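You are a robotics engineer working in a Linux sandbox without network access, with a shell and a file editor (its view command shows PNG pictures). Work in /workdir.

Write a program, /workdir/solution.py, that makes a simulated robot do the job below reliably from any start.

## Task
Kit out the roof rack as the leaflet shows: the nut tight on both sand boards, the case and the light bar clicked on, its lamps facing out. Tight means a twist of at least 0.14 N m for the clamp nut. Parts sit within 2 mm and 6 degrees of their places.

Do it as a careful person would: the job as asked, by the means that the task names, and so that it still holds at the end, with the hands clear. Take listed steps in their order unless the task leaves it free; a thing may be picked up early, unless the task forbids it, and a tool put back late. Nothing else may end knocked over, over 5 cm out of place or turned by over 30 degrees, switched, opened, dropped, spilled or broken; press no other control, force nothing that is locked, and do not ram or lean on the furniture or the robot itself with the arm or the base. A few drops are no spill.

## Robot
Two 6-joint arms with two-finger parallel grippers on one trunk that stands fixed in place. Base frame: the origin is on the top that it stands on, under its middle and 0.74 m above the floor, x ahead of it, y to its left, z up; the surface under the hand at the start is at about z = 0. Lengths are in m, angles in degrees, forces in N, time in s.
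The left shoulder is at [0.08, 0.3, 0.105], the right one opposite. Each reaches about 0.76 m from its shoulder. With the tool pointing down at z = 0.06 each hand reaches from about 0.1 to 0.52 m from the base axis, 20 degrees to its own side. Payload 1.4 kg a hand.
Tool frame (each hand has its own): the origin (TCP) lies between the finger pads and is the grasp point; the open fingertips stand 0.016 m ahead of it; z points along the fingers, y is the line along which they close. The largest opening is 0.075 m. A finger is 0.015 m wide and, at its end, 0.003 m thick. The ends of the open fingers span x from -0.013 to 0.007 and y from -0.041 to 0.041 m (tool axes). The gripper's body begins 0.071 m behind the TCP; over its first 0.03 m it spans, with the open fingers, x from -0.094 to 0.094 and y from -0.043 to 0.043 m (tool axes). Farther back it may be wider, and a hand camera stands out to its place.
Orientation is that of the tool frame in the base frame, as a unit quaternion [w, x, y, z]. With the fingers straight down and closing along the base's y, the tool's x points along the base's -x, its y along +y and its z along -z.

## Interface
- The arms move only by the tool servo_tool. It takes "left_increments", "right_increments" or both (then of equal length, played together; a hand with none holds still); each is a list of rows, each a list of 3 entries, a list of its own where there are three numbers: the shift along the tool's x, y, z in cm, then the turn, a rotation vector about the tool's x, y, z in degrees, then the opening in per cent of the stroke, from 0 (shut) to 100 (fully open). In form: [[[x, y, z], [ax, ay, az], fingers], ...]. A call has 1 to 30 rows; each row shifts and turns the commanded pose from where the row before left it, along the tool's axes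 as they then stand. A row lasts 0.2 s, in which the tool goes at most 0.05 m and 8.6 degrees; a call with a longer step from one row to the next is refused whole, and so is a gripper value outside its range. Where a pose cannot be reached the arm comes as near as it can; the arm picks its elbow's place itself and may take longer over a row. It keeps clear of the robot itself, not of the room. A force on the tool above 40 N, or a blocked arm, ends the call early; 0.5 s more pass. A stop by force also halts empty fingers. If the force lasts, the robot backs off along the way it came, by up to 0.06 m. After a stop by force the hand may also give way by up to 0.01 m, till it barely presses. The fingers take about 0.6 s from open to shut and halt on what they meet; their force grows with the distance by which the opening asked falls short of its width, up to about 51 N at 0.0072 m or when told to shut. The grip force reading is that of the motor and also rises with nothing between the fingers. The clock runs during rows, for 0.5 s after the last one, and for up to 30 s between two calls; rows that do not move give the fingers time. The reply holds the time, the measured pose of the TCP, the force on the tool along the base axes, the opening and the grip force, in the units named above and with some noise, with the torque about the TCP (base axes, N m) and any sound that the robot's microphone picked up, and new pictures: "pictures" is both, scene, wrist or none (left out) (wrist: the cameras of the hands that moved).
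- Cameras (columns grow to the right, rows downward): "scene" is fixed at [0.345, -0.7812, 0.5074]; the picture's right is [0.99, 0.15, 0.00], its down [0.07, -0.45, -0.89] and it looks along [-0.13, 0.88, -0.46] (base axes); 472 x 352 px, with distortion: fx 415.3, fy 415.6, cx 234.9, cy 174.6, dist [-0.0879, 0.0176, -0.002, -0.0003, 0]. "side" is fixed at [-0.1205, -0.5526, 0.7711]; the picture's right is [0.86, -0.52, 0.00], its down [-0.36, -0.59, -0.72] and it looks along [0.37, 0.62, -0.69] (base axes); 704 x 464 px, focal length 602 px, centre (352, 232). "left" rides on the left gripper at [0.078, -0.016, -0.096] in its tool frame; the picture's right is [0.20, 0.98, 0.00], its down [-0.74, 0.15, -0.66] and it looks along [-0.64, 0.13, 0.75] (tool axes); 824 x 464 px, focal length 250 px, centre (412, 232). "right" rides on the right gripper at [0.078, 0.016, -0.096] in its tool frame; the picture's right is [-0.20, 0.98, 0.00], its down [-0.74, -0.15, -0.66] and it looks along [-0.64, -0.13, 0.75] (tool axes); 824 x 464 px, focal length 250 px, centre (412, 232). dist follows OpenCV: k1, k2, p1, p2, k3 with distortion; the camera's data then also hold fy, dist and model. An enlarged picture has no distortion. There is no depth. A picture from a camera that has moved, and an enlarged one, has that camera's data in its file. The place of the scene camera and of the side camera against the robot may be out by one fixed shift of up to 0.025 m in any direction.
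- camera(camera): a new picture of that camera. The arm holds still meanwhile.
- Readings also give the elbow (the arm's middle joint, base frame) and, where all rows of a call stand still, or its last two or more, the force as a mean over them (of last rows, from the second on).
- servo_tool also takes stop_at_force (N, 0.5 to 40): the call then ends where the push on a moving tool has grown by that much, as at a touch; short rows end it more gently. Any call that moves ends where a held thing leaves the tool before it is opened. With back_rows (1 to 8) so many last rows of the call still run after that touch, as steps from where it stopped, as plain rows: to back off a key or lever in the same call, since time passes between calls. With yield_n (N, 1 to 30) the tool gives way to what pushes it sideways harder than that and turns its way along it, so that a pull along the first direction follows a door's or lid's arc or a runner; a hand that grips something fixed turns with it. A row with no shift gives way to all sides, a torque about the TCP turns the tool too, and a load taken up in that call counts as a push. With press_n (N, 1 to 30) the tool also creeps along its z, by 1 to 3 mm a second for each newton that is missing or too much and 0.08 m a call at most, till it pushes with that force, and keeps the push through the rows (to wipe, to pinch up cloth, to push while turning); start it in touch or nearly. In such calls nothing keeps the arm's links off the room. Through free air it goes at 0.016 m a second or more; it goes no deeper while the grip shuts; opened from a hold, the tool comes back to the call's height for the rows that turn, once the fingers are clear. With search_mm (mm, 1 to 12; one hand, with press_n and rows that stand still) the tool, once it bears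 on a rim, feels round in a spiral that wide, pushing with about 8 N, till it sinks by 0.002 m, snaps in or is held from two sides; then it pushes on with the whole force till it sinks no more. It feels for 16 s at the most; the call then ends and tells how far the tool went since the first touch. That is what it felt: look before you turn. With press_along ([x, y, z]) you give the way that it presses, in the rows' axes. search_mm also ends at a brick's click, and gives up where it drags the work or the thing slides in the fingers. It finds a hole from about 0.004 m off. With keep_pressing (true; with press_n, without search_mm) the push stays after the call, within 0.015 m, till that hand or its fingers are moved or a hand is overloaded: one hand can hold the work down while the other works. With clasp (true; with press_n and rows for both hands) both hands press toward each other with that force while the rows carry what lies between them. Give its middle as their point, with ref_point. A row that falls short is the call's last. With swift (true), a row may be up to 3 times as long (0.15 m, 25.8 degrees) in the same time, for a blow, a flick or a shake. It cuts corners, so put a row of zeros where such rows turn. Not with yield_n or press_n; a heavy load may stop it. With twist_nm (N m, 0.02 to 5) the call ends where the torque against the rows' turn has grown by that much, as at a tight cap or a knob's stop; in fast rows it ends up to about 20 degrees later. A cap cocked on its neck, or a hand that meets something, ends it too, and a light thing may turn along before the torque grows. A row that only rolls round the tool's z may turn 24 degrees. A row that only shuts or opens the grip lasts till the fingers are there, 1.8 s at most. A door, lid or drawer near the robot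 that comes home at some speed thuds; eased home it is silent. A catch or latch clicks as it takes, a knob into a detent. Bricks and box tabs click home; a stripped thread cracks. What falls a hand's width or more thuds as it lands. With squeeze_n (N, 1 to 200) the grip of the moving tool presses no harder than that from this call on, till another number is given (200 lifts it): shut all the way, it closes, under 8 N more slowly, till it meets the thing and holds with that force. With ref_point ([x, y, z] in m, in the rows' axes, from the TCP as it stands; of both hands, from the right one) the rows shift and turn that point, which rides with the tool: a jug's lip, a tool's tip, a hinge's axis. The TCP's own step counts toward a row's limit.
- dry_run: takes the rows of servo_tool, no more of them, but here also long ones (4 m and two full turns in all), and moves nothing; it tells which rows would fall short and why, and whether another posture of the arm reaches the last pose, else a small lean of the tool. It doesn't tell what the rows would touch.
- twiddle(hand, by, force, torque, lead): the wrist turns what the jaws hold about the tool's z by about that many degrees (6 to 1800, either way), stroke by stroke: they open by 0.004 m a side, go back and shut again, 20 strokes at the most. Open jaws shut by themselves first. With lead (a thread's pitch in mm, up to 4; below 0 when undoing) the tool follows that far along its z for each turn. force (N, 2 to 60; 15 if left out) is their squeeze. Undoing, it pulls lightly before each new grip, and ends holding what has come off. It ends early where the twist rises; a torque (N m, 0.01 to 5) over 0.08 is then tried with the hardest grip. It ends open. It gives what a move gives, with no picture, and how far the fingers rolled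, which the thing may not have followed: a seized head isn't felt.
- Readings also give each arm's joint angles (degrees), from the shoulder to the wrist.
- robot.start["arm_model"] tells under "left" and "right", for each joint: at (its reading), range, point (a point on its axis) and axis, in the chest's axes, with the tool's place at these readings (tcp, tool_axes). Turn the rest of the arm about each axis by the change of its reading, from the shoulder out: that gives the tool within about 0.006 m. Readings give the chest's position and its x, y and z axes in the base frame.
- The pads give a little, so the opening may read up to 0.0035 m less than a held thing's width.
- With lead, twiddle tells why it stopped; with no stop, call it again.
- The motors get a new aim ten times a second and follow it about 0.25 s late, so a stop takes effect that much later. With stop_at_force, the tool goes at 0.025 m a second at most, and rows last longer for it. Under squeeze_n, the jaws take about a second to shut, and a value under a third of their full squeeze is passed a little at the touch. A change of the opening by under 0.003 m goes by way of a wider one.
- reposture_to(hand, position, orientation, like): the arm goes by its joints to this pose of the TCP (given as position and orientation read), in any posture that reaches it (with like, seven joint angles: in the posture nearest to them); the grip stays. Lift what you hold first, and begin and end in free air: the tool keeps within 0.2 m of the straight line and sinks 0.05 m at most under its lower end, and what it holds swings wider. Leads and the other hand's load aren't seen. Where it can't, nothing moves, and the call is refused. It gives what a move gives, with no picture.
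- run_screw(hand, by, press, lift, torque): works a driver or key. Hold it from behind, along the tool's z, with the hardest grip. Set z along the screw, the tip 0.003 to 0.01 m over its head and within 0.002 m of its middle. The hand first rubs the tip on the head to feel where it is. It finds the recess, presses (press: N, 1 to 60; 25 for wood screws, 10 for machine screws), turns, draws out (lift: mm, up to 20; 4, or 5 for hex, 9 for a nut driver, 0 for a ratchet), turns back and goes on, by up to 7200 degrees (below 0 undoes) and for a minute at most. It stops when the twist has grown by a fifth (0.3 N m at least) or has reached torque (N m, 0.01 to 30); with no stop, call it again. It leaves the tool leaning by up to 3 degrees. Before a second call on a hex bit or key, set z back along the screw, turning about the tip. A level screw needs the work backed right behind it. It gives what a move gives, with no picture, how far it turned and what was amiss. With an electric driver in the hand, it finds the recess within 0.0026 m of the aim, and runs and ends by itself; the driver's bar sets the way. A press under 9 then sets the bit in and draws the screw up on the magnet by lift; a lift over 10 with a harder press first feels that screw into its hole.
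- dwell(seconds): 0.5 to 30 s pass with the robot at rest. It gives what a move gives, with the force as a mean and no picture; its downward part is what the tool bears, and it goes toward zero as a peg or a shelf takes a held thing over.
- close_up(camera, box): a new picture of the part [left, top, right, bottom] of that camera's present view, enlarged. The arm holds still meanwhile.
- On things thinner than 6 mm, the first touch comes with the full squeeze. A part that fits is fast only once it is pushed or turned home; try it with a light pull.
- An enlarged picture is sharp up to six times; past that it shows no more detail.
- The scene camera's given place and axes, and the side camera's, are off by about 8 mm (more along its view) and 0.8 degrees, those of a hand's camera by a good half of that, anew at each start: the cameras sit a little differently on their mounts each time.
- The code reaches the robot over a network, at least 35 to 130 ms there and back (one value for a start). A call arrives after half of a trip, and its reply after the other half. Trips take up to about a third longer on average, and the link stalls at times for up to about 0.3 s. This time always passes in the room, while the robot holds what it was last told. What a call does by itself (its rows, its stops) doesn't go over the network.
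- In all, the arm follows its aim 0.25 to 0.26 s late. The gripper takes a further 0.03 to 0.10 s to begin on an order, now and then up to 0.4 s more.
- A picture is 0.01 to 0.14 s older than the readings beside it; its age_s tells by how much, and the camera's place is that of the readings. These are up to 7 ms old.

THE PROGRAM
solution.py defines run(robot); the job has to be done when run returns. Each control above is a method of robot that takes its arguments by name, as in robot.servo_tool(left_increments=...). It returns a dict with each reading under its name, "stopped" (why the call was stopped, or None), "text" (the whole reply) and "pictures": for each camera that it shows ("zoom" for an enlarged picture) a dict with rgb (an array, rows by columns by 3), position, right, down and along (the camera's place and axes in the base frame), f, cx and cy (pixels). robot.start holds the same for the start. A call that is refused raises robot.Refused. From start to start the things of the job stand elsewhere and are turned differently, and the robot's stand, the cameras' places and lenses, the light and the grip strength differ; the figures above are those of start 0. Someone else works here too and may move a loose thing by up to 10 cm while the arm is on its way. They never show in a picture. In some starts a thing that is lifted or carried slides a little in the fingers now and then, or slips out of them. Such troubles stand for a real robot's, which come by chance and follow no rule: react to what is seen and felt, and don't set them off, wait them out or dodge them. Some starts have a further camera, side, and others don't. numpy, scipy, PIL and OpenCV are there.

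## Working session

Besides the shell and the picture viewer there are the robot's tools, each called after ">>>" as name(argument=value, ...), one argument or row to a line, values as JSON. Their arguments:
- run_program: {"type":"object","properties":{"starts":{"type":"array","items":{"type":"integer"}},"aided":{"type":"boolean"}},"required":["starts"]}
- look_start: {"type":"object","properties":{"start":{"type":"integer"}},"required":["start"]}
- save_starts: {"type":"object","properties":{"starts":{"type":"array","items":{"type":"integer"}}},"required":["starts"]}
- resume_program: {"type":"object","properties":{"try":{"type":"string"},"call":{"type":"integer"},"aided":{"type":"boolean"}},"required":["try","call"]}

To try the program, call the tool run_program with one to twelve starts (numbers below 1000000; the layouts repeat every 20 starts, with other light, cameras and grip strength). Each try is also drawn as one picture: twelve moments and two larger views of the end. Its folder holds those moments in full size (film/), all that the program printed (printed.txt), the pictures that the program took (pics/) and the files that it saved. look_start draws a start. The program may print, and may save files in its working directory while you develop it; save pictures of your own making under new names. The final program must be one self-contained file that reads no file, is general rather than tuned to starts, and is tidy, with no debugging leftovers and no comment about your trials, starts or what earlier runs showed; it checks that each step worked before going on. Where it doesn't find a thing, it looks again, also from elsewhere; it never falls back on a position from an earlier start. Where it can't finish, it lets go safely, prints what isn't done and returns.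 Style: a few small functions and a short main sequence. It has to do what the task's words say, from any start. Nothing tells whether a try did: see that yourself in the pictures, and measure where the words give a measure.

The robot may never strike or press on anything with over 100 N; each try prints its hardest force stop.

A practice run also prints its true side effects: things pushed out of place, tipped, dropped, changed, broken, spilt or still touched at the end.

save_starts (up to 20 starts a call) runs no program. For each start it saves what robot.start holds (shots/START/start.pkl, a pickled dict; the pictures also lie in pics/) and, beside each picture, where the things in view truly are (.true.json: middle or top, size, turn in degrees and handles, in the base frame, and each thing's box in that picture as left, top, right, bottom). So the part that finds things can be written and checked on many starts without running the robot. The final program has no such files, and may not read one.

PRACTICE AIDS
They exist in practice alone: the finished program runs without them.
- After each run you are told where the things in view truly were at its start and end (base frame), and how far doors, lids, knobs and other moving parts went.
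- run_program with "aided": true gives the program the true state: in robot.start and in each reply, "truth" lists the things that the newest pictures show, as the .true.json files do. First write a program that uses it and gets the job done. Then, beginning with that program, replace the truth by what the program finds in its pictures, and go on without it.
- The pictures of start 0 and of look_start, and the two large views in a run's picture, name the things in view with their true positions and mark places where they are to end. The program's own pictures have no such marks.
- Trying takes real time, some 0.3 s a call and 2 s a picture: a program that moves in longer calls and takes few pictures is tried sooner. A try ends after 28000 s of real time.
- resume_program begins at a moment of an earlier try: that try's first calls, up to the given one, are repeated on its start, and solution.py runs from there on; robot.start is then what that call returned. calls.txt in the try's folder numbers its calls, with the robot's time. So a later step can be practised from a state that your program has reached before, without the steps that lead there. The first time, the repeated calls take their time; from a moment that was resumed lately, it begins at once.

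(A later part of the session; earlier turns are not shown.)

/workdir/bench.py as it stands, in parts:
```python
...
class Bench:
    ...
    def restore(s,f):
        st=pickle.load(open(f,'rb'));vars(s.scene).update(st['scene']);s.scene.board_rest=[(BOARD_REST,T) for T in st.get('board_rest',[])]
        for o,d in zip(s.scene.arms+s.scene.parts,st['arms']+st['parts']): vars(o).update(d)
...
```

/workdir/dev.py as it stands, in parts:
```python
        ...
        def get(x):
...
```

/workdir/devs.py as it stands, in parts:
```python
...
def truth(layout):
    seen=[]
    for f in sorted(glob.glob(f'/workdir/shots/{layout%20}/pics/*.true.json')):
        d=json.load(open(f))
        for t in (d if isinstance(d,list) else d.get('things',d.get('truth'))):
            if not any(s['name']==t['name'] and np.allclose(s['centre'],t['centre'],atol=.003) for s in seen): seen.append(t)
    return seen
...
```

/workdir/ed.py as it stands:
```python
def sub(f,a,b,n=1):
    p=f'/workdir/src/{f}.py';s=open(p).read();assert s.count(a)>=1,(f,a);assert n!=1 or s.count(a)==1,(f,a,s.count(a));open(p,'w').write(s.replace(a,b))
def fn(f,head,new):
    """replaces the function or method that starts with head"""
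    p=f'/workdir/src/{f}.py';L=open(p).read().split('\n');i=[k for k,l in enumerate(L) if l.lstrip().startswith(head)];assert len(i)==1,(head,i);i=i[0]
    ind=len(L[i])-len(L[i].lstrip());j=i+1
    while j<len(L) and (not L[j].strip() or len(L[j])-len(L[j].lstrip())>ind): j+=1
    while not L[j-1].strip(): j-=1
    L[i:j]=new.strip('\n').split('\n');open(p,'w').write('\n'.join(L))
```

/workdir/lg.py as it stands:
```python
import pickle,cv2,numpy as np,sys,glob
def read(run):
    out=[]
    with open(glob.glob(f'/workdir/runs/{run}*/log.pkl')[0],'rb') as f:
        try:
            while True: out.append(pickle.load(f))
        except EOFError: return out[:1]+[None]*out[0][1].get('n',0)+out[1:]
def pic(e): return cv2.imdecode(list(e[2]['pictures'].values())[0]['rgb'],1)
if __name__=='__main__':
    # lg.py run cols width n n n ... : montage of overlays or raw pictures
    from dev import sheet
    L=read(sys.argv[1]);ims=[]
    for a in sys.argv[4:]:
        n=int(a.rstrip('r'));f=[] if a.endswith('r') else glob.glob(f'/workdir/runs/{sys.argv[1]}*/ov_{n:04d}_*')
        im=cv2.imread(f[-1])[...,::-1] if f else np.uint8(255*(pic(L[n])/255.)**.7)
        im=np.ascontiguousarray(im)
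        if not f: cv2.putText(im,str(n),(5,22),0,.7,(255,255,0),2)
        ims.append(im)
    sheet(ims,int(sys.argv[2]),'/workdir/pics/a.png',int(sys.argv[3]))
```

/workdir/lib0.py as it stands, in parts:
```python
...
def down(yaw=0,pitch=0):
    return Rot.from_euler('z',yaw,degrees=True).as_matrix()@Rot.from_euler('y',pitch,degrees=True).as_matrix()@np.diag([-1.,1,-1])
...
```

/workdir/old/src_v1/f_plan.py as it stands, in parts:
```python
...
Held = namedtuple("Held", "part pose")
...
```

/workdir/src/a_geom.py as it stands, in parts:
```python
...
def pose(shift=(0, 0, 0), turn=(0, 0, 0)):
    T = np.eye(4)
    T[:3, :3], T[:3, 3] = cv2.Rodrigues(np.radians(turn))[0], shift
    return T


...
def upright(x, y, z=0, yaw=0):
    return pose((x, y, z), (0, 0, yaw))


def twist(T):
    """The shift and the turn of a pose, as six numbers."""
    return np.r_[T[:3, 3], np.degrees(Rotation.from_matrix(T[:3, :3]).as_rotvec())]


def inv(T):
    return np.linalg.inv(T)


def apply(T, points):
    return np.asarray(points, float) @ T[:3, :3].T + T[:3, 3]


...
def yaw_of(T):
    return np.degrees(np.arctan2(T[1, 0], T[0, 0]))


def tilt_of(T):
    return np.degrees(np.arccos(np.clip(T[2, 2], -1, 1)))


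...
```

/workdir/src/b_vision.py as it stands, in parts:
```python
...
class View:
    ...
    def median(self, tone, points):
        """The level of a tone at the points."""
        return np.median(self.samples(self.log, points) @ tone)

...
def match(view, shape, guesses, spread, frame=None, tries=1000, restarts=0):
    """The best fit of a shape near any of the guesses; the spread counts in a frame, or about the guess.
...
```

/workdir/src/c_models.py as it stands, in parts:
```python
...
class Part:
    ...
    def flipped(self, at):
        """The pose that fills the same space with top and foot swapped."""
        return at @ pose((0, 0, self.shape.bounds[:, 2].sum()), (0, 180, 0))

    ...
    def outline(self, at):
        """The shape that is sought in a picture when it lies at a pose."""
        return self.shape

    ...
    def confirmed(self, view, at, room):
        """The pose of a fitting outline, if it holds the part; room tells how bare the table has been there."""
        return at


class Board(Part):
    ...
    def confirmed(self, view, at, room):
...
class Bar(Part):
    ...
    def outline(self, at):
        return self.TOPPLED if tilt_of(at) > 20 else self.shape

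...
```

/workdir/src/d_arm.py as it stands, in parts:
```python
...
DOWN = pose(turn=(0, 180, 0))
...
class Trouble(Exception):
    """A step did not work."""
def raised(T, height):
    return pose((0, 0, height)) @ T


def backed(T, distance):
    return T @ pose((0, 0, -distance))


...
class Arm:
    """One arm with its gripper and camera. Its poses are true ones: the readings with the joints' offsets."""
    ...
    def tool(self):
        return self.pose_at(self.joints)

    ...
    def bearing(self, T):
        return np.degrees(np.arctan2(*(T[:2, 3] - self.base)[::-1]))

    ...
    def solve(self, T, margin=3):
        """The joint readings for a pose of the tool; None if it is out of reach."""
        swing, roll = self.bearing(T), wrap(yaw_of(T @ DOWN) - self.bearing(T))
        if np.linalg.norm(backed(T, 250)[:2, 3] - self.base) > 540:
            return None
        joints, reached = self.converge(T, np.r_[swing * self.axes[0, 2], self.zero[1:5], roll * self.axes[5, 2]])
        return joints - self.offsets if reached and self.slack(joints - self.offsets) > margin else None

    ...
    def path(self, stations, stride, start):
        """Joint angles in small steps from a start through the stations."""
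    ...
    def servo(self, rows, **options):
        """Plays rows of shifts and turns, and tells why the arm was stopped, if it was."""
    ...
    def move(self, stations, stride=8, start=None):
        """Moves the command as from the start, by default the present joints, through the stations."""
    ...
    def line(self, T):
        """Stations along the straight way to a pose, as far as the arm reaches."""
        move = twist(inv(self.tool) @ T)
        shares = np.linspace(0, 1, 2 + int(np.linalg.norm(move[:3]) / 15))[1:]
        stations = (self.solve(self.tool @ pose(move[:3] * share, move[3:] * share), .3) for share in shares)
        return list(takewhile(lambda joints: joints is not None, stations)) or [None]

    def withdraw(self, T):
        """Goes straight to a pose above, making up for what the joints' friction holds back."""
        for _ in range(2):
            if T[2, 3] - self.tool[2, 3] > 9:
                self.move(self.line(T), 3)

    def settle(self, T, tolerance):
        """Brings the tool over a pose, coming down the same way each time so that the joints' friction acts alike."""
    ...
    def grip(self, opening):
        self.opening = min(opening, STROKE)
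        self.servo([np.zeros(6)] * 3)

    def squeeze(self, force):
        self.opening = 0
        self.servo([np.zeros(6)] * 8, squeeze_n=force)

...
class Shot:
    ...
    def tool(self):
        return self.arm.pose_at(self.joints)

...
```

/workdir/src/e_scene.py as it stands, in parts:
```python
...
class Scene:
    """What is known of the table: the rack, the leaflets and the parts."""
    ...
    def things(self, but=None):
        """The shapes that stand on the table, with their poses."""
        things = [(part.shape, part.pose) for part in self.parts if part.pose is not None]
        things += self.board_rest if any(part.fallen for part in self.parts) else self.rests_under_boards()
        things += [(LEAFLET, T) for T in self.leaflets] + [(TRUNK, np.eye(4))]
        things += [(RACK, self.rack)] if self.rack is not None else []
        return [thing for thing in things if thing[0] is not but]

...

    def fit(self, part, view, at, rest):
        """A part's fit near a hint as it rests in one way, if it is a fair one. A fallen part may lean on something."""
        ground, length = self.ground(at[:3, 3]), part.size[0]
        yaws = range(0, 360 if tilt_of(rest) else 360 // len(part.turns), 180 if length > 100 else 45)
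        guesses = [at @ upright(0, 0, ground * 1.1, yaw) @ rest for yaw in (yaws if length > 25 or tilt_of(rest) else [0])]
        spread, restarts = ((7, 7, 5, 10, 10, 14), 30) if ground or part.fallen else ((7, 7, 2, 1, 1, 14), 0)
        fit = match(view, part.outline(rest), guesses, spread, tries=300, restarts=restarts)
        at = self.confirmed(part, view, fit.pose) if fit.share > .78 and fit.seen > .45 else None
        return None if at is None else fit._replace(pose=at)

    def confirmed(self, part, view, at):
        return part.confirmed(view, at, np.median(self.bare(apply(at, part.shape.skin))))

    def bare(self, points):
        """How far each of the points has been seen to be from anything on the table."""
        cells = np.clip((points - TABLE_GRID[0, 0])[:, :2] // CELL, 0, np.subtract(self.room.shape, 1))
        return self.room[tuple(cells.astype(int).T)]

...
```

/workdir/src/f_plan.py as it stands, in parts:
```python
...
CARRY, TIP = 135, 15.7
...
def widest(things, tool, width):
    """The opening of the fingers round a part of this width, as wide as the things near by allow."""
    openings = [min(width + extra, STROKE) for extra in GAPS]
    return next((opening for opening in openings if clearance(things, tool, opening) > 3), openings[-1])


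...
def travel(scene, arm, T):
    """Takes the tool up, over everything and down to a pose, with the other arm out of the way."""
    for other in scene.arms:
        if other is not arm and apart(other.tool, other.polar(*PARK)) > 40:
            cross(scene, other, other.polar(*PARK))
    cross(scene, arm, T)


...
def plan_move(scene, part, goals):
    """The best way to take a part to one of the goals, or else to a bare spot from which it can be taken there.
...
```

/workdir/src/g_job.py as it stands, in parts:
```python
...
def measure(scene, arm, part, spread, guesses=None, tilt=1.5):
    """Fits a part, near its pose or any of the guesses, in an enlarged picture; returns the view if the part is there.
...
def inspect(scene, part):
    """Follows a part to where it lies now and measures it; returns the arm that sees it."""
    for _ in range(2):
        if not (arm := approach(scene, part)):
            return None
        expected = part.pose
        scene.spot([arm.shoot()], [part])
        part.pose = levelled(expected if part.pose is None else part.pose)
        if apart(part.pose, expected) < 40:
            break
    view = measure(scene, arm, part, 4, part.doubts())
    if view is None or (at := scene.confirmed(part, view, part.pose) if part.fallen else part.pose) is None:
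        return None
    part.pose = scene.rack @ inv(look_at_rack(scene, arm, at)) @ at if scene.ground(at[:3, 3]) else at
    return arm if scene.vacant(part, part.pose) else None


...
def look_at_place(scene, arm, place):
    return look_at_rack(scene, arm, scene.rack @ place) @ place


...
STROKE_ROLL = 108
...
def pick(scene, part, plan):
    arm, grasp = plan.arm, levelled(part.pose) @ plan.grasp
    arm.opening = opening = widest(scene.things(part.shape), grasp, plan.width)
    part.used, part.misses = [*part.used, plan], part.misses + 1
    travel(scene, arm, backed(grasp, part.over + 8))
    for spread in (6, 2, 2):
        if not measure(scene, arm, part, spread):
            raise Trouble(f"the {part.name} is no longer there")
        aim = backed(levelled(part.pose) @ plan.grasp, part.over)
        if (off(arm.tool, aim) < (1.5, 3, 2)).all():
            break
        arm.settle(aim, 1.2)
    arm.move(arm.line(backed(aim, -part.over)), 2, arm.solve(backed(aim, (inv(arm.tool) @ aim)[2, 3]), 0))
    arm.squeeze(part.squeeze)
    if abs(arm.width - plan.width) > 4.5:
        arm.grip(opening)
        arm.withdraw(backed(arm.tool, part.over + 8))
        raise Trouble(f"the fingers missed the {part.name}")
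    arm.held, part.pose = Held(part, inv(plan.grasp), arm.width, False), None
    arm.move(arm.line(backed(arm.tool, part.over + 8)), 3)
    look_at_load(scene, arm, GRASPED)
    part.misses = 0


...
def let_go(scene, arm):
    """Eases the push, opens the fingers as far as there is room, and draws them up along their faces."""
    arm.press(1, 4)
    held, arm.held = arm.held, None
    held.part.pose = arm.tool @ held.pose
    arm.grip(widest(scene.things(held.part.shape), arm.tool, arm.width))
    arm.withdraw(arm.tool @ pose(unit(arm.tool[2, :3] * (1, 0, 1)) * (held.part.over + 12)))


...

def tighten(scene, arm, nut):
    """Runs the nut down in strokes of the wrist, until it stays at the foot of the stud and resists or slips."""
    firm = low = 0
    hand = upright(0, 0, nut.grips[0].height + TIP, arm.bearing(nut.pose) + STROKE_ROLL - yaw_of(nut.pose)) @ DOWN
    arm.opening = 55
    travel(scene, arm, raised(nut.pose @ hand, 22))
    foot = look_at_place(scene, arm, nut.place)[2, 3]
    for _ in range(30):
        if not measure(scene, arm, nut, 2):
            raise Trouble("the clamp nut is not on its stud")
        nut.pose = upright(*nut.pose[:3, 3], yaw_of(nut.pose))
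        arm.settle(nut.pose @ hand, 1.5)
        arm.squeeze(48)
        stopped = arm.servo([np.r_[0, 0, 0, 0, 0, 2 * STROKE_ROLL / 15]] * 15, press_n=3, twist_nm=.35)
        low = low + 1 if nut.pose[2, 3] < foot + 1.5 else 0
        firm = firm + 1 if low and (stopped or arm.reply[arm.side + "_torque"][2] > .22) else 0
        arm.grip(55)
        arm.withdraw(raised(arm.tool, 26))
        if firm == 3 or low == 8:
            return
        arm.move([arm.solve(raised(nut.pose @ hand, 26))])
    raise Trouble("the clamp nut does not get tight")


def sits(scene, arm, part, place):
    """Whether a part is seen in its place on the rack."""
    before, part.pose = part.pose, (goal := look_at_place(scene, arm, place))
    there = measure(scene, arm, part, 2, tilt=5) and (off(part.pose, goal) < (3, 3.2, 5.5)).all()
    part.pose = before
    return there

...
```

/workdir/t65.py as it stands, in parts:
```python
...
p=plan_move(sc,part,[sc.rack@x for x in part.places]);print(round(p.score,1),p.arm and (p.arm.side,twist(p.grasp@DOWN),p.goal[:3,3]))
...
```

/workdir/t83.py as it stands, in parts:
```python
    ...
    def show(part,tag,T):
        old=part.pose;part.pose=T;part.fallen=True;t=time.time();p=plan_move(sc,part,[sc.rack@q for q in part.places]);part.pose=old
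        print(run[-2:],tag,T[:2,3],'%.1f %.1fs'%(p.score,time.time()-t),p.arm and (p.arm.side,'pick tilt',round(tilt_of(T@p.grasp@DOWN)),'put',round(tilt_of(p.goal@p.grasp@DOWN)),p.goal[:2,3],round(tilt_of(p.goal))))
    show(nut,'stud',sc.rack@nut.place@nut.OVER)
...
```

```bash
cd /workdir && cp -r src old/src_pre038 && python3 - <<'E'
from ed import *
fn('e_scene','def fit(self, part','''
    def fit(self, part, view, at, rest):
        """A part's fit near a hint as it rests in one way, if it is a fair one.

        A fallen part may lean on something, and its fit counts double where the table has been bare."""
        ground, length = self.ground(at[:3, 3]), part.size[0]
        yaws = range(0, 360 if tilt_of(rest) else 360 // len(part.turns), 180 if length > 100 else 45)
        guesses = [at @ upright(0, 0, ground * 1.1, yaw) @ rest for yaw in (yaws if length > 25 or tilt_of(rest) else [0])]
        spread, restarts = ((7, 7, 5, 10, 10, 14), 30) if ground or part.fallen else ((7, 7, 2, 1, 1, 14), 0)
        fit = match(view, part.outline(rest), guesses, spread, tries=300, restarts=restarts)
        room = self.room_under(part, fit.pose)
        at = part.confirmed(view, fit.pose, room) if fit.share > .78 and fit.seen > .45 else None
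        return None if at is None else fit._replace(pose=at, support=fit.support * (2 if part.fallen and room > 13 else 1))
''')
fn('e_scene','def confirmed(self, part','''
    def room_under(self, part, at):
        return np.median(self.bare(apply(at, part.shape.skin)))
''')
sub('g_job','''    if view is None or (at := scene.confirmed(part, view, part.pose) if part.fallen else part.pose) is None:
        return None
''','''    at = part.confirmed(view, part.pose, scene.room_under(part, part.pose)) if view and part.fallen else part.pose
    if view is None or at is None:
        return None
''')
sub('g_job','''    arm.grip(widest(scene.things(held.part.shape), arm.tool, arm.width))
''','''    arm.grip(widest(scene.things(held.part.shape), arm.tool, arm.width) if abs(arm.tool[2, 1]) < .5 else arm.width + 4.5)
''')
sub('g_job','''    arm.held, part.pose = Held(part, inv(plan.grasp), arm.width, False), None
    arm.move(arm.line(backed(arm.tool, part.over + 8)), 3)
''','''    lifted = raised if scene.ground(part.pose[:3, 3]) else backed
    arm.held, part.pose, part.threaded = Held(part, inv(plan.grasp), arm.width, False), None, False
    arm.move(arm.line(lifted(arm.tool, part.over + 8)), 3)
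''')
fn('g_job','def tighten','''
def tighten(scene, arm, nut):
    """Runs the nut down in strokes of the wrist, until it stays at the foot of the stud and resists or slips.

    A nut that drops to the foot and spins there is upside down."""
    firm = low = 0
    hand = upright(0, 0, nut.grips[0].height + TIP, arm.bearing(nut.pose) + STROKE_ROLL - yaw_of(nut.pose)) @ DOWN
    arm.opening = 55
    travel(scene, arm, raised(nut.pose @ hand, 22))
    foot = look_at_place(scene, arm, nut.place)[2, 3]
    for _ in range(30):
        if not measure(scene, arm, nut, 2):
            raise Trouble("the clamp nut is not on its stud")
        nut.pose = upright(*nut.pose[:3, 3], yaw_of(nut.pose))
        nut.threaded |= nut.pose[2, 3] > foot + 3 or not nut.fallen
        arm.settle(nut.pose @ hand, 1.5)
        arm.squeeze(48)
        stopped = arm.servo([np.r_[0, 0, 0, 0, 0, 2 * STROKE_ROLL / 15]] * 15, press_n=3, twist_nm=.35)
        low = low + 1 if nut.pose[2, 3] < foot + 1.5 else 0
        firm = firm + 1 if low and (stopped or arm.reply[arm.side + "_torque"][2] > .22) else 0
        arm.grip(55)
        arm.withdraw(raised(arm.tool, 26))
        if firm == 3 or low == 8 and nut.threaded:
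            return
        if low > 3 and not (firm or nut.threaded):
            nut.pose = nut.flipped(nut.pose)
            raise Trouble("the clamp nut is upside down")
        arm.move([arm.solve(raised(nut.pose @ hand, 26))])
    raise Trouble("the clamp nut does not get tight")
''')
E
diff <(cat old/src_036/f_plan.py) src/f_plan.py; cat x_data.py; cat devs.py
```

```text
88,90c88,91
<             pads = base @ upright(along, 0, height + 5 + 4 * abs(np.sin(np.radians(lean))), yaw + rolled)
<             reach = TIP - (5 if abs(lean) < 40 or not part.on_side else 4 if abs(lean) == 90 else 1.5)
<             grasp = backed(pads @ pose(turn=(0, lean, 0)) @ DOWN, reach)
---
>             level, depth = height + 5 + 4 * abs(np.sin(np.radians(lean))), 5
>             if part.on_side and abs(lean) > 40:
>                 level, depth = min(level, part.size[2] - 4), 4 if abs(lean) == 90 or part.thread else 1.5
>             grasp = backed(base @ upright(along, 0, level, yaw + rolled) @ pose(turn=(0, lean, 0)) @ DOWN, TIP - depth)
113,114c114,115
<             crowded = scene.bare(wrist[wrist[:, 2] < 50]) < 5
<             strain = tilt_of(T @ DOWN) / 12 + (stations[0][5] / 100) ** 2 + low_view + 6 * crowded
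---
>             crowded = np.max(65 - wrist[scene.bare(wrist) < 9, 2], initial=0)
>             strain = tilt_of(T @ DOWN) / 12 + (stations[0][5] / 100) ** 2 + low_view + crowded / 3
132c133,134
<     onward = [plan for goal in goals for plan in rated(scene, part, ways, goal, True)]
---
>     onward = [plan for goal in goals[:2] for plan in rated(scene, part, ways, goal, True)]
>     onward = sorted(onward, key=lambda plan: -plan.score)[:80]
135c137
<         yield from ((rest, np.eye(4), onward, 12) for rest in part.upended)
---
>         yield from ((rest, np.eye(4), onward, 8) for rest in part.upended)
136a139
>         yield from ((part.shape.lying(twist(side)[3:] * 1.15), side, righting[::5], 8) for side in part.sides if tilt_of(at) > 150)


# ---- lays the bar on its side and the nut on its rim, takes pictures, and stands them up again
_NAMES = dict(nut='clamp nut', bar='light bar')


def _true(part):
    n, t = max((e for e in _DEV.get('truth', {}).values() if e[1]['name'] == _NAMES[part.name.split()[-1]]), key=lambda e: e[0])
    return n, np.multiply(t['centre'], 1000), t.get('yaw'), t.get('tilt')


def _guide(part):
    n, c, yaw, tilt = _true(part)
    T = upright(0, 0, 0, wrap(yaw + 90 * (not part.thread) - yaw_of(part.pose), 180) * (not part.thread)) @ part.pose
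    part.pose = pose(c - apply(T, (0, 0, part.size[2] / 2))) @ T
    _log('TRUTH', part.name, n, c, yaw, tilt, 'POSE', twist(part.pose))


def _snap(scene, part):
    global _mount
    keep, _mount = _mount, lambda *a: None
    mount(scene, part); _mount = keep


def _topple(scene, part):
    find(scene, part)
    if part.thread:
        part.pose, end = part.pose @ part.OVER, part.sides[0]
        rest = part.shape.lying((103, 0, 0))
    else:
        sign = 1 if int(scene.arms[0].picture['rgb'].sum()) % 2 else -1
        rest, end = part.shape.lying((52 * sign, 0, 0)), part.shape.lying((90 * sign, 0, 0))
    at = settled(part)
    picks = rated(scene, part, [w for w in ways_to_hold(scene.arms, part) if aloft(rest @ w.grasp, w.width)], at, False)
    plan = best_of(p for spot in islice(scene.bare_spots(part, rest, at), 150) for p in rated(scene, part, picks, spot, True))
    _log('TOPPLE', part.name, len(picks), plan.score, plan.arm and (plan.arm.side, twist(plan.grasp @ DOWN), twist(plan.goal)))
    if not plan.arm: raise Trouble('no topple')
    pick(scene, part, plan)
    set_aside(scene, plan.arm, plan.goal)
    part.pose, part.fallen, part.used = plan.goal @ inv(rest) @ end, True, []


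def _views(scene, part):
    for _ in range(3):
        if arm := approach(scene, part):
            arm.shoot(); _guide(part)
            measure(scene, arm, part, 4); _guide(part)


def _right(scene, part):
    plan = plan_move(scene, part, [scene.rack @ place for place in part.places])
    if not plan.arm: raise Trouble('no plan')
    pick(scene, part, plan)
    set_aside(scene, plan.arm, plan.goal)
    if arm := approach(scene, part):
        arm.shoot()
    _log('RESULT', part.name, round(tilt_of(plan.goal)), _true(part))


def _run(robot):
    global measure
    scene = Scene([Arm(robot, "right"), Arm(robot, "left")])
    survey(scene)
    parts = [part for part in scene.parts[2:4] if attempt(_topple, scene, part) or not any(a.held for a in scene.arms) and attempt(_topple, scene, part)]
    for part in parts:
        _snap(scene, part); attempt(_views, scene, part)
    _log('SWEEP'); sweep(scene, -3); _log('SWEPT')
    real = measure
    measure = lambda *a, **k: real(*a, **k) or True
    for part in parts:
        _snap(scene, part)
        if 30 < _true(part)[3] < 150 and not any(a.held for a in scene.arms): attempt(_right, scene, part)
    for arm in scene.arms:
        attempt(cross, scene, arm, arm.polar(*PARK))
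from dev import *
import os,time
g=load('a_geom','b_vision','c_models','d_arm','e_scene','f_plan','g_job');globals().update(g)
np.set_printoptions(precision=1,suppress=True,linewidth=200)
def truth(layout):
    seen=[]
    for f in sorted(glob.glob(f'/workdir/shots/{layout%20}/pics/*.true.json')):
        d=json.load(open(f))
        for t in (d if isinstance(d,list) else d.get('things',d.get('truth'))):
            if not any(s['name']==t['name'] and np.allclose(s['centre'],t['centre'],atol=.003) for s in seen): seen.append(t)
    return seen
def survey_shots(s):
    d=f'/workdir/runs/009_start{s}/pics/';out=[];arms=[]
    class R: start=pickle.load(open(f'/workdir/shots/{s%20}/start.pkl','rb'))
    for h in('right','left'):
        p=R.start['pictures'][h]=picfile(d+'000_'+h);W=campose(p)@inv(nominal(h))
        R.start[h+'_position']=W[:3,3]/1000;R.start[h+'_orientation']=np.roll(Rotation.from_matrix(W[:3,:3]).as_quat(),1)
        A=Arm(R,h);arms.append(A)
        for f in sorted(glob.glob(d+f'*_{h}.png')):
            p=picfile(f[:-4]);A.joints=A.solve(campose(p)@inv(nominal(h)),-10);sh=A.shot(p);sh.name=os.path.basename(f)[:-4];out.append(sh)
    return arms,out
def wire(im,v,shape,T,col=(0,255,0)):
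    for rings in shape.rings:
        px=v.pixels(apply(T,rings)).round().astype(int)
        for r in px: cv2.polylines(im,[r],True,col,1)
        for r in px.transpose(1,0,2): cv2.polylines(im,[np.ascontiguousarray(r)],False,col,1)
def draw(view,items,k=1,gamma=.7):
    im=(255*(view.rgb/255.)**gamma).astype(np.uint8)
    if k!=1: im=cv2.resize(im,None,fx=k,fy=k,interpolation=cv2.INTER_CUBIC)
    im=np.ascontiguousarray(im)
    for shape,T in items:
        l=Outline(view,shape,T)
        if not len(l.point): continue
        off,suit=l.crossings(2);ok=((np.abs(off)<1.2)&(suit>.15)).any(1)
        for p,o in zip(l.pixel,ok): cv2.circle(im,tuple(int(round(c)) for c in ((p+.5)*k-.5)*16),18,(0,255,0) if o else (255,0,255),-1,cv2.LINE_AA,4)
    return im
def scatter(x,y,bad,title,W=560,H=400):
    im=np.full((H,W,3),255,np.uint8);x0,x1,y0,y1=x.min(),x.max(),y.min(),y.max()
    f=lambda a,b:(int(40+(a-x0)/(x1-x0)*(W-50)),int(H-25-(b-y0)/(y1-y0)*(H-45)))
    for v in np.linspace(x0,x1,7): cv2.line(im,f(v,y0),f(v,y1),(220,)*3);cv2.putText(im,f'{v:.0f}',(f(v,y0)[0]-15,H-8),0,.4,(0,0,0))
    for v in np.linspace(y0,y1,7): cv2.line(im,f(x0,v),f(x1,v),(220,)*3);cv2.putText(im,f'{v:.0f}',(2,f(x0,v)[1]+4),0,.4,(0,0,0))
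    for a,b,c in zip(x,y,bad): cv2.circle(im,f(a,b),3,(230,0,0) if c else (0,170,0),-1)
    cv2.putText(im,title,(50,14),0,.5,(0,0,0));return im
```

```bash
cd /workdir && diff old/src_pre038/g_job.py src/g_job.py; diff old/src_pre038/e_scene.py src/e_scene.py
```

```text
95c95,96
<     if view is None or (at := scene.confirmed(part, view, part.pose) if part.fallen else part.pose) is None:
---
>     at = part.confirmed(view, part.pose, scene.room_under(part, part.pose)) if view and part.fallen else part.pose
>     if view is None or at is None:
170,171c171,173
<     arm.held, part.pose = Held(part, inv(plan.grasp), arm.width, False), None
<     arm.move(arm.line(backed(arm.tool, part.over + 8)), 3)
---
>     lifted = raised if scene.ground(part.pose[:3, 3]) else backed
>     arm.held, part.pose, part.threaded = Held(part, inv(plan.grasp), arm.width, False), None, False
>     arm.move(arm.line(lifted(arm.tool, part.over + 8)), 3)
195c197
<     arm.grip(widest(scene.things(held.part.shape), arm.tool, arm.width))
---
>     arm.grip(widest(scene.things(held.part.shape), arm.tool, arm.width) if abs(arm.tool[2, 1]) < .5 else arm.width + 4.5)
239c241,243
<     """Runs the nut down in strokes of the wrist, until it stays at the foot of the stud and resists or slips."""
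---
>     """Runs the nut down in strokes of the wrist, until it stays at the foot of the stud and resists or slips.
> 
>     A nut that drops to the foot and spins there is upside down."""
248a253
>         nut.threaded |= nut.pose[2, 3] > foot + 3 or not nut.fallen
256c261
<         if firm == 3 or low == 8:
---
>         if firm == 3 or low == 8 and nut.threaded:
257a263,265
>         if low > 3 and not (firm or nut.threaded):
>             nut.pose = nut.flipped(nut.pose)
>             raise Trouble("the clamp nut is upside down")
98c98,100
<         """A part's fit near a hint as it rests in one way, if it is a fair one. A fallen part may lean on something."""
---
>         """A part's fit near a hint as it rests in one way, if it is a fair one.
> 
>         A fallen part may lean on something, and its fit counts double where the table has been bare."""
104,105c106,108
<         at = self.confirmed(part, view, fit.pose) if fit.share > .78 and fit.seen > .45 else None
<         return None if at is None else fit._replace(pose=at)
---
>         room = self.room_under(part, fit.pose)
>         at = part.confirmed(view, fit.pose, room) if fit.share > .78 and fit.seen > .45 else None
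>         return None if at is None else fit._replace(pose=at, support=fit.support * (2 if part.fallen and room > 13 else 1))
107,108c110,111
<     def confirmed(self, part, view, at):
<         return part.confirmed(view, at, np.median(self.bare(apply(at, part.shape.skin))))
---
>     def room_under(self, part, at):
>         return np.median(self.bare(apply(at, part.shape.skin)))
```

```bash
cd /workdir; python3 - <<'E'
from devs import *
import collections
d=collections.defaultdict(list)
for l in range(20):
    for t in truth(l):
        d[t['name']].append((l,t['centre'],t.get('size')))
for k,v in d.items(): print(k,len(v),v[0][1:], np.round(np.min([x[1] for x in v],0),2).tolist(),np.round(np.max([x[1] for x in v],0),2).tolist())
E
ls runs | grep -c . ; df -h /workdir | tail -1; free -g | head -2
```

```text
sand board 40 ([0.297, 0.311, 0.017], [0.112, 0.032, 0.006]) [0.15, -0.1, 0.02] [0.4, 0.42, 0.02]
model jerry can 39 ([0.447, -0.009, 0.024], [0.036, 0.017, 0.047]) [-0.07, -0.54, 0.02] [0.49, 0.06, 0.02]
model extinguisher 20 ([0.501, -0.27, 0.022], [0.014, 0.014, 0.044]) [0.1, -0.37, 0.02] [0.5, 0.03, 0.02]
model cool box 20 ([0.327, -0.2, 0.016], [0.045, 0.033, 0.032]) [0.1, -0.48, 0.02] [0.44, -0.02, 0.02]
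clamp nut 20 ([0.122, 0.054, 0.006], [0.02, 0.02, 0.012]) [0.12, -0.24, 0.01] [0.49, 0.37, 0.01]
model cargo case 20 ([0.245, -0.274, 0.015], [0.072, 0.046, 0.03]) [0.12, -0.5, 0.02] [0.46, 0.09, 0.02]
light bar 20 ([0.457, 0.157, 0.011], [0.016, 0.128, 0.021]) [0.2, -0.02, 0.01] [0.58, 0.38, 0.01]
board rest 18 ([0.288, 0.283, 0.007], [0.132, 0.1, 0.014]) [0.2, 0.13, 0.01] [0.39, 0.39, 0.01]
spur gear 20 ([0.351, 0.422, 0.02], [0.047, 0.047, 0.016]) [0.25, 0.12, 0.02] [0.35, 0.52, 0.02]
output gear 18 ([0.275, 0.422, 0.027], [0.053, 0.054, 0.042]) [0.18, 0.22, 0.03] [0.28, 0.52, 0.03]
gear block 20 ([0.313, 0.46, 0.006], [0.132, 0.132, 0.012]) [0.21, 0.16, 0.01] [0.31, 0.56, 0.01]
input gear 20 ([0.351, 0.498, 0.032], [0.024, 0.023, 0.052]) [0.25, 0.2, 0.03] [0.35, 0.6, 0.03]
idler gear 18 ([0.275, 0.498, 0.027], [0.053, 0.054, 0.042]) [0.22, 0.3, 0.03] [0.28, 0.6, 0.03]
thumb nut 19 ([0.423, 0.53, 0.006], [0.02, 0.02, 0.012]) [0.32, 0.23, 0.01] [0.42, 0.58, 0.01]
roof rack leaflet 4 ([0.52, -0.002, 0.133], [0.42, 0.193, 0.265]) [0.52, -0.28, 0.13] [0.62, 0.15, 0.13]
top plate 3 ([0.405, 0.36, 0.005], [0.176, 0.044, 0.009]) [0.4, 0.36, 0.0] [0.4, 0.51, 0.0]
gearbox leaflet 1 ([0.594, 0.36, 0.133], [0.42, 0.193, 0.265]) [0.59, 0.36, 0.13] [0.59, 0.36, 0.13]
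140
/dev/vda        252G  6.3G   75G   8% /
               total        used        free      shared  buff/cache   available
Mem:               3           0           2           0           0           3
```

View /workdir/start0/pics/000_side.png

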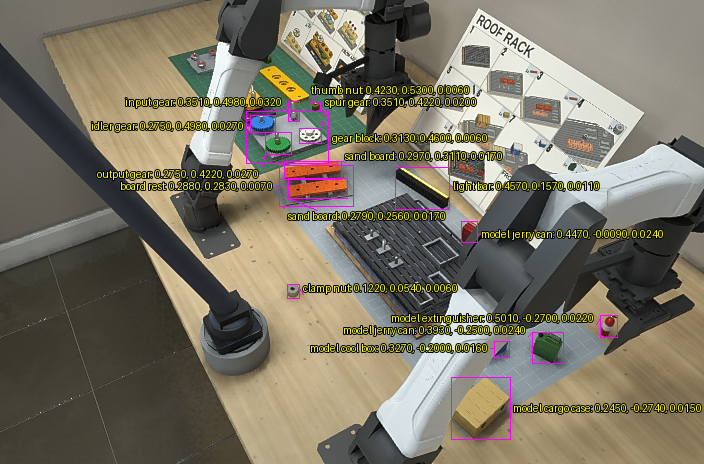

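```bash
cd /workdir && cat t68.py t78.py; sed -n 1,30p dev.py; ls runs/ | tr '\n' ' ' | cut -c1-2500
```

```text
import lg,glob,re,sys,os
import numpy as np
# state of each dropped part afterwards
NM=dict(board='sand board', nut='clamp nut', bar='light bar', case='model cargo case', box='model cool box', can='model jerry can', extinguisher='model extinguisher')
for run in sorted(glob.glob(f'runs/{sys.argv[1]}*')):
    name=os.path.basename(run);L=lg.read(name);print(name[4:])
    for l in open(run+'/log.txt'):
        if m:=re.match(r'\[(\d+).*DROPPED (.*?) \[(.*)\]',l):
            n=int(m[1]);at=np.array(m[3].split(),float);got=None
            for e in L[n+1:n+120]:
                c=[t for t in (e[2].get('truth') or ()) if t['name']==NM[m[2].split()[-1]]]
                if c: got=sorted(c,key=lambda t:np.hypot(*(np.array(t['centre'][:2])*1000-at[:2])));break
            print('  ',n,m[2][:12],at.round(),'->',*[([round(x*1000) for x in t['centre']],t.get('yaw'),t.get('tilt')) for t in got or ()][:2])
import lg,glob,sys,os
import numpy as np
# when did foreign things move
for run in sorted(glob.glob(f'runs/{sys.argv[1]}*')):
    name=os.path.basename(run);L=lg.read(name);last={};out=[]
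    for n,e in enumerate(L):
        for t in (e[2].get('truth') or ()) if e else ():
            if any(k in t['name'] for k in ('gear','plate','thumb','bearing','leaflet','shirt','rest')):
                c=np.array(t['centre'])*1000
                if t['name'] in last and np.abs(c-last[t['name']][1]).max()>2.5: out.append((last[t['name']][0],n,t['name'],(c-last[t['name']][1]).round().tolist()))
                last[t['name']]=n,c
    if out: print(name,*out,sep='\n   ')
import pickle,glob,json,numpy as np,cv2
from PIL import Image
def load(*names):
    g={}
    for n in names: exec(compile(open(f'/workdir/src/{n}.py').read(),n,'exec'),g)
    return g
def campose(p):
    T=np.eye(4);u,_,v=np.linalg.svd(np.array([p['right'],p['down'],p['along']]).T);T[:3,:3]=u@v;T[:3,3]=np.array(p['position'])*1000;return T
def toolpose(o,h):
    from scipy.spatial.transform import Rotation
    q=o[h+'_orientation'];T=np.eye(4);T[:3,:3]=Rotation.from_quat([*q[1:],q[0]]).as_matrix();T[:3,3]=np.array(o[h+'_position'])*1000;return T
def picfile(f):
    p=json.load(open(f+'.json'));p['rgb']=np.array(Image.open(f+'.png').convert('RGB'));return p
def draw(g,view,items,k=1,gamma=.7,rgb=None):
    im=(255*((view.rgb if rgb is None else rgb)/255.)**gamma).astype(np.uint8)
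    if k!=1: im=cv2.resize(im,None,fx=k,fy=k,interpolation=cv2.INTER_CUBIC)
    im=np.ascontiguousarray(im)
    for shape,T in items:
        l=g['Outline'](view,shape,T)
        if not len(l.point): continue
        off,suit=l.crossings(view,2)
        ok=((np.abs(off)<1.2)&(suit>.15)).any(1)
        for p,o in zip(l.pixel,ok): cv2.circle(im,tuple(int(round(c)) for c in ((p+.5)*k-.5)*16),12,(0,255,0) if o else (255,0,255),-1,cv2.LINE_AA,4)
    return im
def sheet(ims,cols,out,W=None):
    if W: ims=[cv2.resize(i,(W,int(i.shape[0]*W/i.shape[1])),interpolation=cv2.INTER_AREA) for i in ims]
    h=max(i.shape[0] for i in ims);w=max(i.shape[1] for i in ims);rows=(len(ims)+cols-1)//cols
    M=np.zeros((rows*h,cols*w,3),np.uint8)
    for k,i in enumerate(ims): M[k//cols*h:k//cols*h+i.shape[0],k%cols*w:k%cols*w+i.shape[1]]=i
    Image.fromarray(M).save(out)
002_start1 003_start13 004_start8 005_start13 006_start13 007_start13 007_start9 008_start0 009_start21 009_start22 009_start25 009_start26 009_start28 009_start32 009_start37 009_start39 010_start40 011_start40 012_start40 013_start40 014_start40 015_start40 016_start40 017_start40 018_start40 019_start40 020_start0 021_start41 021_start42 021_start48 022_start42 023_start61 023_start62 023_start63 023_start64 023_start65 023_start66 023_start67 023_start69 024_start66 025_start0 026_start70 026_start71 026_start72 026_start73 026_start74 026_start75 026_start76 026_start77 026_start78 026_start79 026_start80 027_start81 027_start82 027_start83 027_start84 027_start85 027_start86 027_start87 027_start88 027_start89 027_start96 027_start98 027_start99 028_start81 028_start82 028_start83 028_start84 028_start85 028_start86 028_start87 028_start88 028_start89 028_start96 028_start98 028_start99 029_start67 029_start70 029_start73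 029_start78 029_start79 029_start81 029_start83 029_start86 029_start87 029_start96 029_start98 029_start99 030_start61 030_start62 030_start63 030_start64 030_start65 030_start66 030_start69 030_start71 030_start72 030_start74 030_start75 030_start77 031_start75 032_start74 033_start75 034_start74 035_start63 035_start64 035_start65 035_start67 035_start70 035_start73 035_start74 035_start76 035_start78 035_start79 035_start80 035_start88 036_start100 036_start101 036_start102 036_start103 036_start104 036_start105 036_start106 036_start107 036_start108 036_start109 036_start110 036_start111 037_start62 037_start63 037_start64 037_start65 037_start67 037_start70 037_start72 037_start73 037_start74 037_start76 037_start77 037_start79 
```

```bash
cd /workdir && cat > t92.py <<'E'
# normal plans of all parts on all layouts for which a snapshot with a room map exists
import sys,dev
src=sys.argv[1]
def load(*names):
    g={}
    for n in names: exec(compile(open(f'/workdir/{src}/{n}.py').read(),n,'exec'),g)
    return g
dev.load=load
from bench import *
done=set()
for d in sorted(glob.glob('runs/0[23]*'),reverse=True):
    run=os.path.basename(d);l=int(run.split('start')[1])%20
    snaps=sorted(int(f.split('_')[-1][:-4]) for f in glob.glob(d+'/snap_*'))
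    if l in done or not snaps: continue
    st=pickle.load(open(f'{d}/snap_{snaps[0]}.pkl','rb'))
    if 'room' not in st['scene'] or any(p['done'] or p['pose'] is None for p in st['parts']): continue
    done.add(l)
    class R: start=pickle.load(open(f"/workdir/shots/{l}/start.pkl",'rb'))
    B=Bench.__new__(Bench);B.scene=sc=Scene([Arm(R,'right'),Arm(R,'left')]);B.restore(f'{d}/snap_{snaps[0]}.pkl')
    for part in sc.parts:
        t=time.time();p=plan_move(sc,part,[sc.rack@q for q in part.places])
        print(l,part.name[:11].replace(' ','_'),*(p.arm and (p.arm.side,round(tilt_of(part.pose@p.grasp@DOWN)),np.round(twist(p.grasp@DOWN)).astype(int).tolist(),'rack' if sc.ground(p.goal[:3,3]) else 'ASIDE') or ['NONE']),'|','%.1f %.1fs'%(p.score,time.time()-t),flush=True)
        part.pose=sc.rack@part.place;part.done=True
E
export OMP_NUM_THREADS=1; (timeout 550 python3 t92.py src > o1.txt 2>&1 &); timeout 550 python3 t92.py old/src_036 > o2.txt 2>&1; sleep 5; wc -l o1.txt o2.txt; diff <(cut -d'|' -f1 o2.txt) <(cut -d'|' -f1 o1.txt); grep -c ASIDE o1.txt o2.txt
```

```text
  180 o1.txt
  180 o2.txt
  360 total
4c4
< 19 light_bar NONE 
---
> 19 light_bar left 0 [0, 17, 11, -90, 0, 0] ASIDE 
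13c13
< 17 light_bar NONE 
---
> 17 light_bar right 0 [0, 17, 11, 0, 127, 127] ASIDE 
22c22
< 16 light_bar NONE 
---
> 16 light_bar right 0 [0, 17, 11, -90, 0, 0] ASIDE 
31c31
< 14 light_bar NONE 
---
> 14 light_bar right 0 [0, -16, 11, 90, 0, 0] ASIDE 
39,40c39,40
< 13 clamp_nut NONE 
< 13 light_bar NONE 
---
> 13 clamp_nut right 15 [0, 11, 10, -58, 58, 76] ASIDE 
> 13 light_bar left 12 [2, 18, 11, -90, 9, -9] ASIDE 
48,49c48,49
< 12 clamp_nut NONE 
< 12 light_bar NONE 
---
> 12 clamp_nut left 15 [0, 11, 10, -58, 58, 76] ASIDE 
> 12 light_bar right 12 [2, -17, 11, 90, 9, 9] ASIDE 
58c58
< 10 light_bar NONE 
---
> 10 light_bar right 0 [0, 17, 11, 0, 127, 127] ASIDE 
66,67c66,67
< 7 clamp_nut NONE 
< 7 light_bar NONE 
---
> 7 clamp_nut right 30 [0, 10, 12, -47, 47, 81] ASIDE 
> 7 light_bar left 12 [2, 18, 11, -90, 9, -9] ASIDE 
71c71
< 7 red_jerry_c left 22 [0, 4, 36, -17, 17, 89] rack 
---
> 7 red_jerry_c right 0 [0, 0, 36, 0, 0, 90] ASIDE 
76c76
< 5 light_bar NONE 
---
> 5 light_bar right 0 [0, -16, 11, 0, 127, -127] ASIDE 
85c85
< 4 light_bar NONE 
---
> 4 light_bar left 0 [0, 17, 11, -90, 0, 0] ASIDE 
93,94c93,94
< 3 clamp_nut NONE 
< 3 light_bar NONE 
---
> 3 clamp_nut left 15 [0, 11, 10, -58, 58, 76] ASIDE 
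> 3 light_bar left 0 [0, 17, 11, -90, 0, 0] ASIDE 
103c103
< 2 light_bar NONE 
---
> 2 light_bar left 12 [2, 18, 11, 13, 121, 121] ASIDE 
177c177
< 1 cool_box right 34 [-6, 0, 32, -53, 0, 172] rack 
---
> 1 cool_box right 30 [-5, 0, 32, -47, 0, 174] rack 
o1.txt:25
o2.txt:8
```

```bash
cd /workdir && sed -i "s/if l in done or not snaps: continue/if l in done or not snaps or run[:3]=='037': continue/" t92.py; export OMP_NUM_THREADS=1; (timeout 550 python3 t92.py src > o1.txt 2>&1 &); timeout 550 python3 t92.py old/src_036 > o2.txt 2>&1; sleep 15; wc -l o1.txt o2.txt; diff <(cut -d'|' -f1 o2.txt) <(cut -d'|' -f1 o1.txt); grep 'ASIDE\|NONE' o1.txt o2.txt; grep "^7 red" o2.txt
```

```text
  180 o1.txt
  180 o2.txt
  360 total
80c80
< 7 red_jerry_c left 22 [0, 4, 36, -17, 17, 89] rack 
---
> 7 red_jerry_c right 0 [0, 0, 36, 0, 0, 90] ASIDE 
177c177
< 1 cool_box right 34 [-6, 0, 32, -53, 0, 172] rack 
---
> 1 cool_box right 30 [-5, 0, 32, -47, 0, 174] rack 
o1.txt:8 cargo_case right 12 [2, 0, 29, 0, 12, 0] ASIDE | 13.8 1.5s
o1.txt:8 green_jerry right 22 [0, -4, 44, 17, 17, -89] ASIDE | 7.8 4.0s
o1.txt:0 cargo_case right 0 [0, 0, 29, 0, 0, 0] ASIDE | 15.3 1.2s
o1.txt:16 cool_box right 22 [0, 4, 32, -17, 17, 89] ASIDE | 10.0 3.3s
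o1.txt:10 green_jerry left 22 [-4, 0, 36, 0, -22, 0] ASIDE | 13.7 5.7s
o1.txt:7 light_bar left 1 [0, 0, 25, 0, 0, 180] ASIDE | 17.3 0.7s
o1.txt:7 red_jerry_c right 0 [0, 0, 36, 0, 0, 90] ASIDE | 18.7 2.4s
o1.txt:4 cool_box right 34 [0, -6, 32, 27, 27, -87] ASIDE | 4.2 3.4s
o1.txt:3 cool_box NONE | -inf 0.2s
o1.txt:15 first_sand_ NONE | -inf 0.9s
o1.txt:15 light_bar left 12 [2, 0, 25, 0, 12, 0] ASIDE | 15.6 0.7s
o1.txt:17 light_bar left 12 [2, 0, 25, 19, 0, 179] ASIDE | 14.3 1.4s
o1.txt:6 light_bar left 21 [4, 0, 25, 34, 0, 177] ASIDE | 15.8 0.5s
o2.txt:8 cargo_case right 12 [2, 0, 29, 0, 12, 0] ASIDE | 14.0 1.7s
o2.txt:8 green_jerry right 22 [0, -4, 44, 17, 17, -89] ASIDE | 9.1 3.7s
o2.txt:0 cargo_case right 0 [0, 0, 29, 0, 0, 0] ASIDE | 15.3 1.2s
o2.txt:16 cool_box right 22 [0, 4, 32, -17, 17, 89] ASIDE | 10.0 3.7s
o2.txt:10 green_jerry left 22 [-4, 0, 36, 0, -22, 0] ASIDE | 13.7 4.8s
o2.txt:7 light_bar left 1 [0, 0, 25, 0, 0, 180] ASIDE | 17.3 0.8s
o2.txt:4 cool_box right 34 [0, -6, 32, 27, 27, -87] ASIDE | 6.9 2.9s
o2.txt:3 cool_box NONE | -inf 0.2s
o2.txt:15 first_sand_ NONE | -inf 0.9s
o2.txt:15 light_bar left 12 [2, 0, 25, 0, 12, 0] ASIDE | 17.5 0.5s
o2.txt:17 light_bar left 12 [2, 0, 25, 19, 0, 179] ASIDE | 14.3 1.2s
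o2.txt:6 light_bar left 21 [4, 0, 25, 34, 0, 177] ASIDE | 15.8 0.4s
7 red_jerry_c left 22 [0, 4, 36, -17, 17, 89] rack | 14.6 1.2s
```

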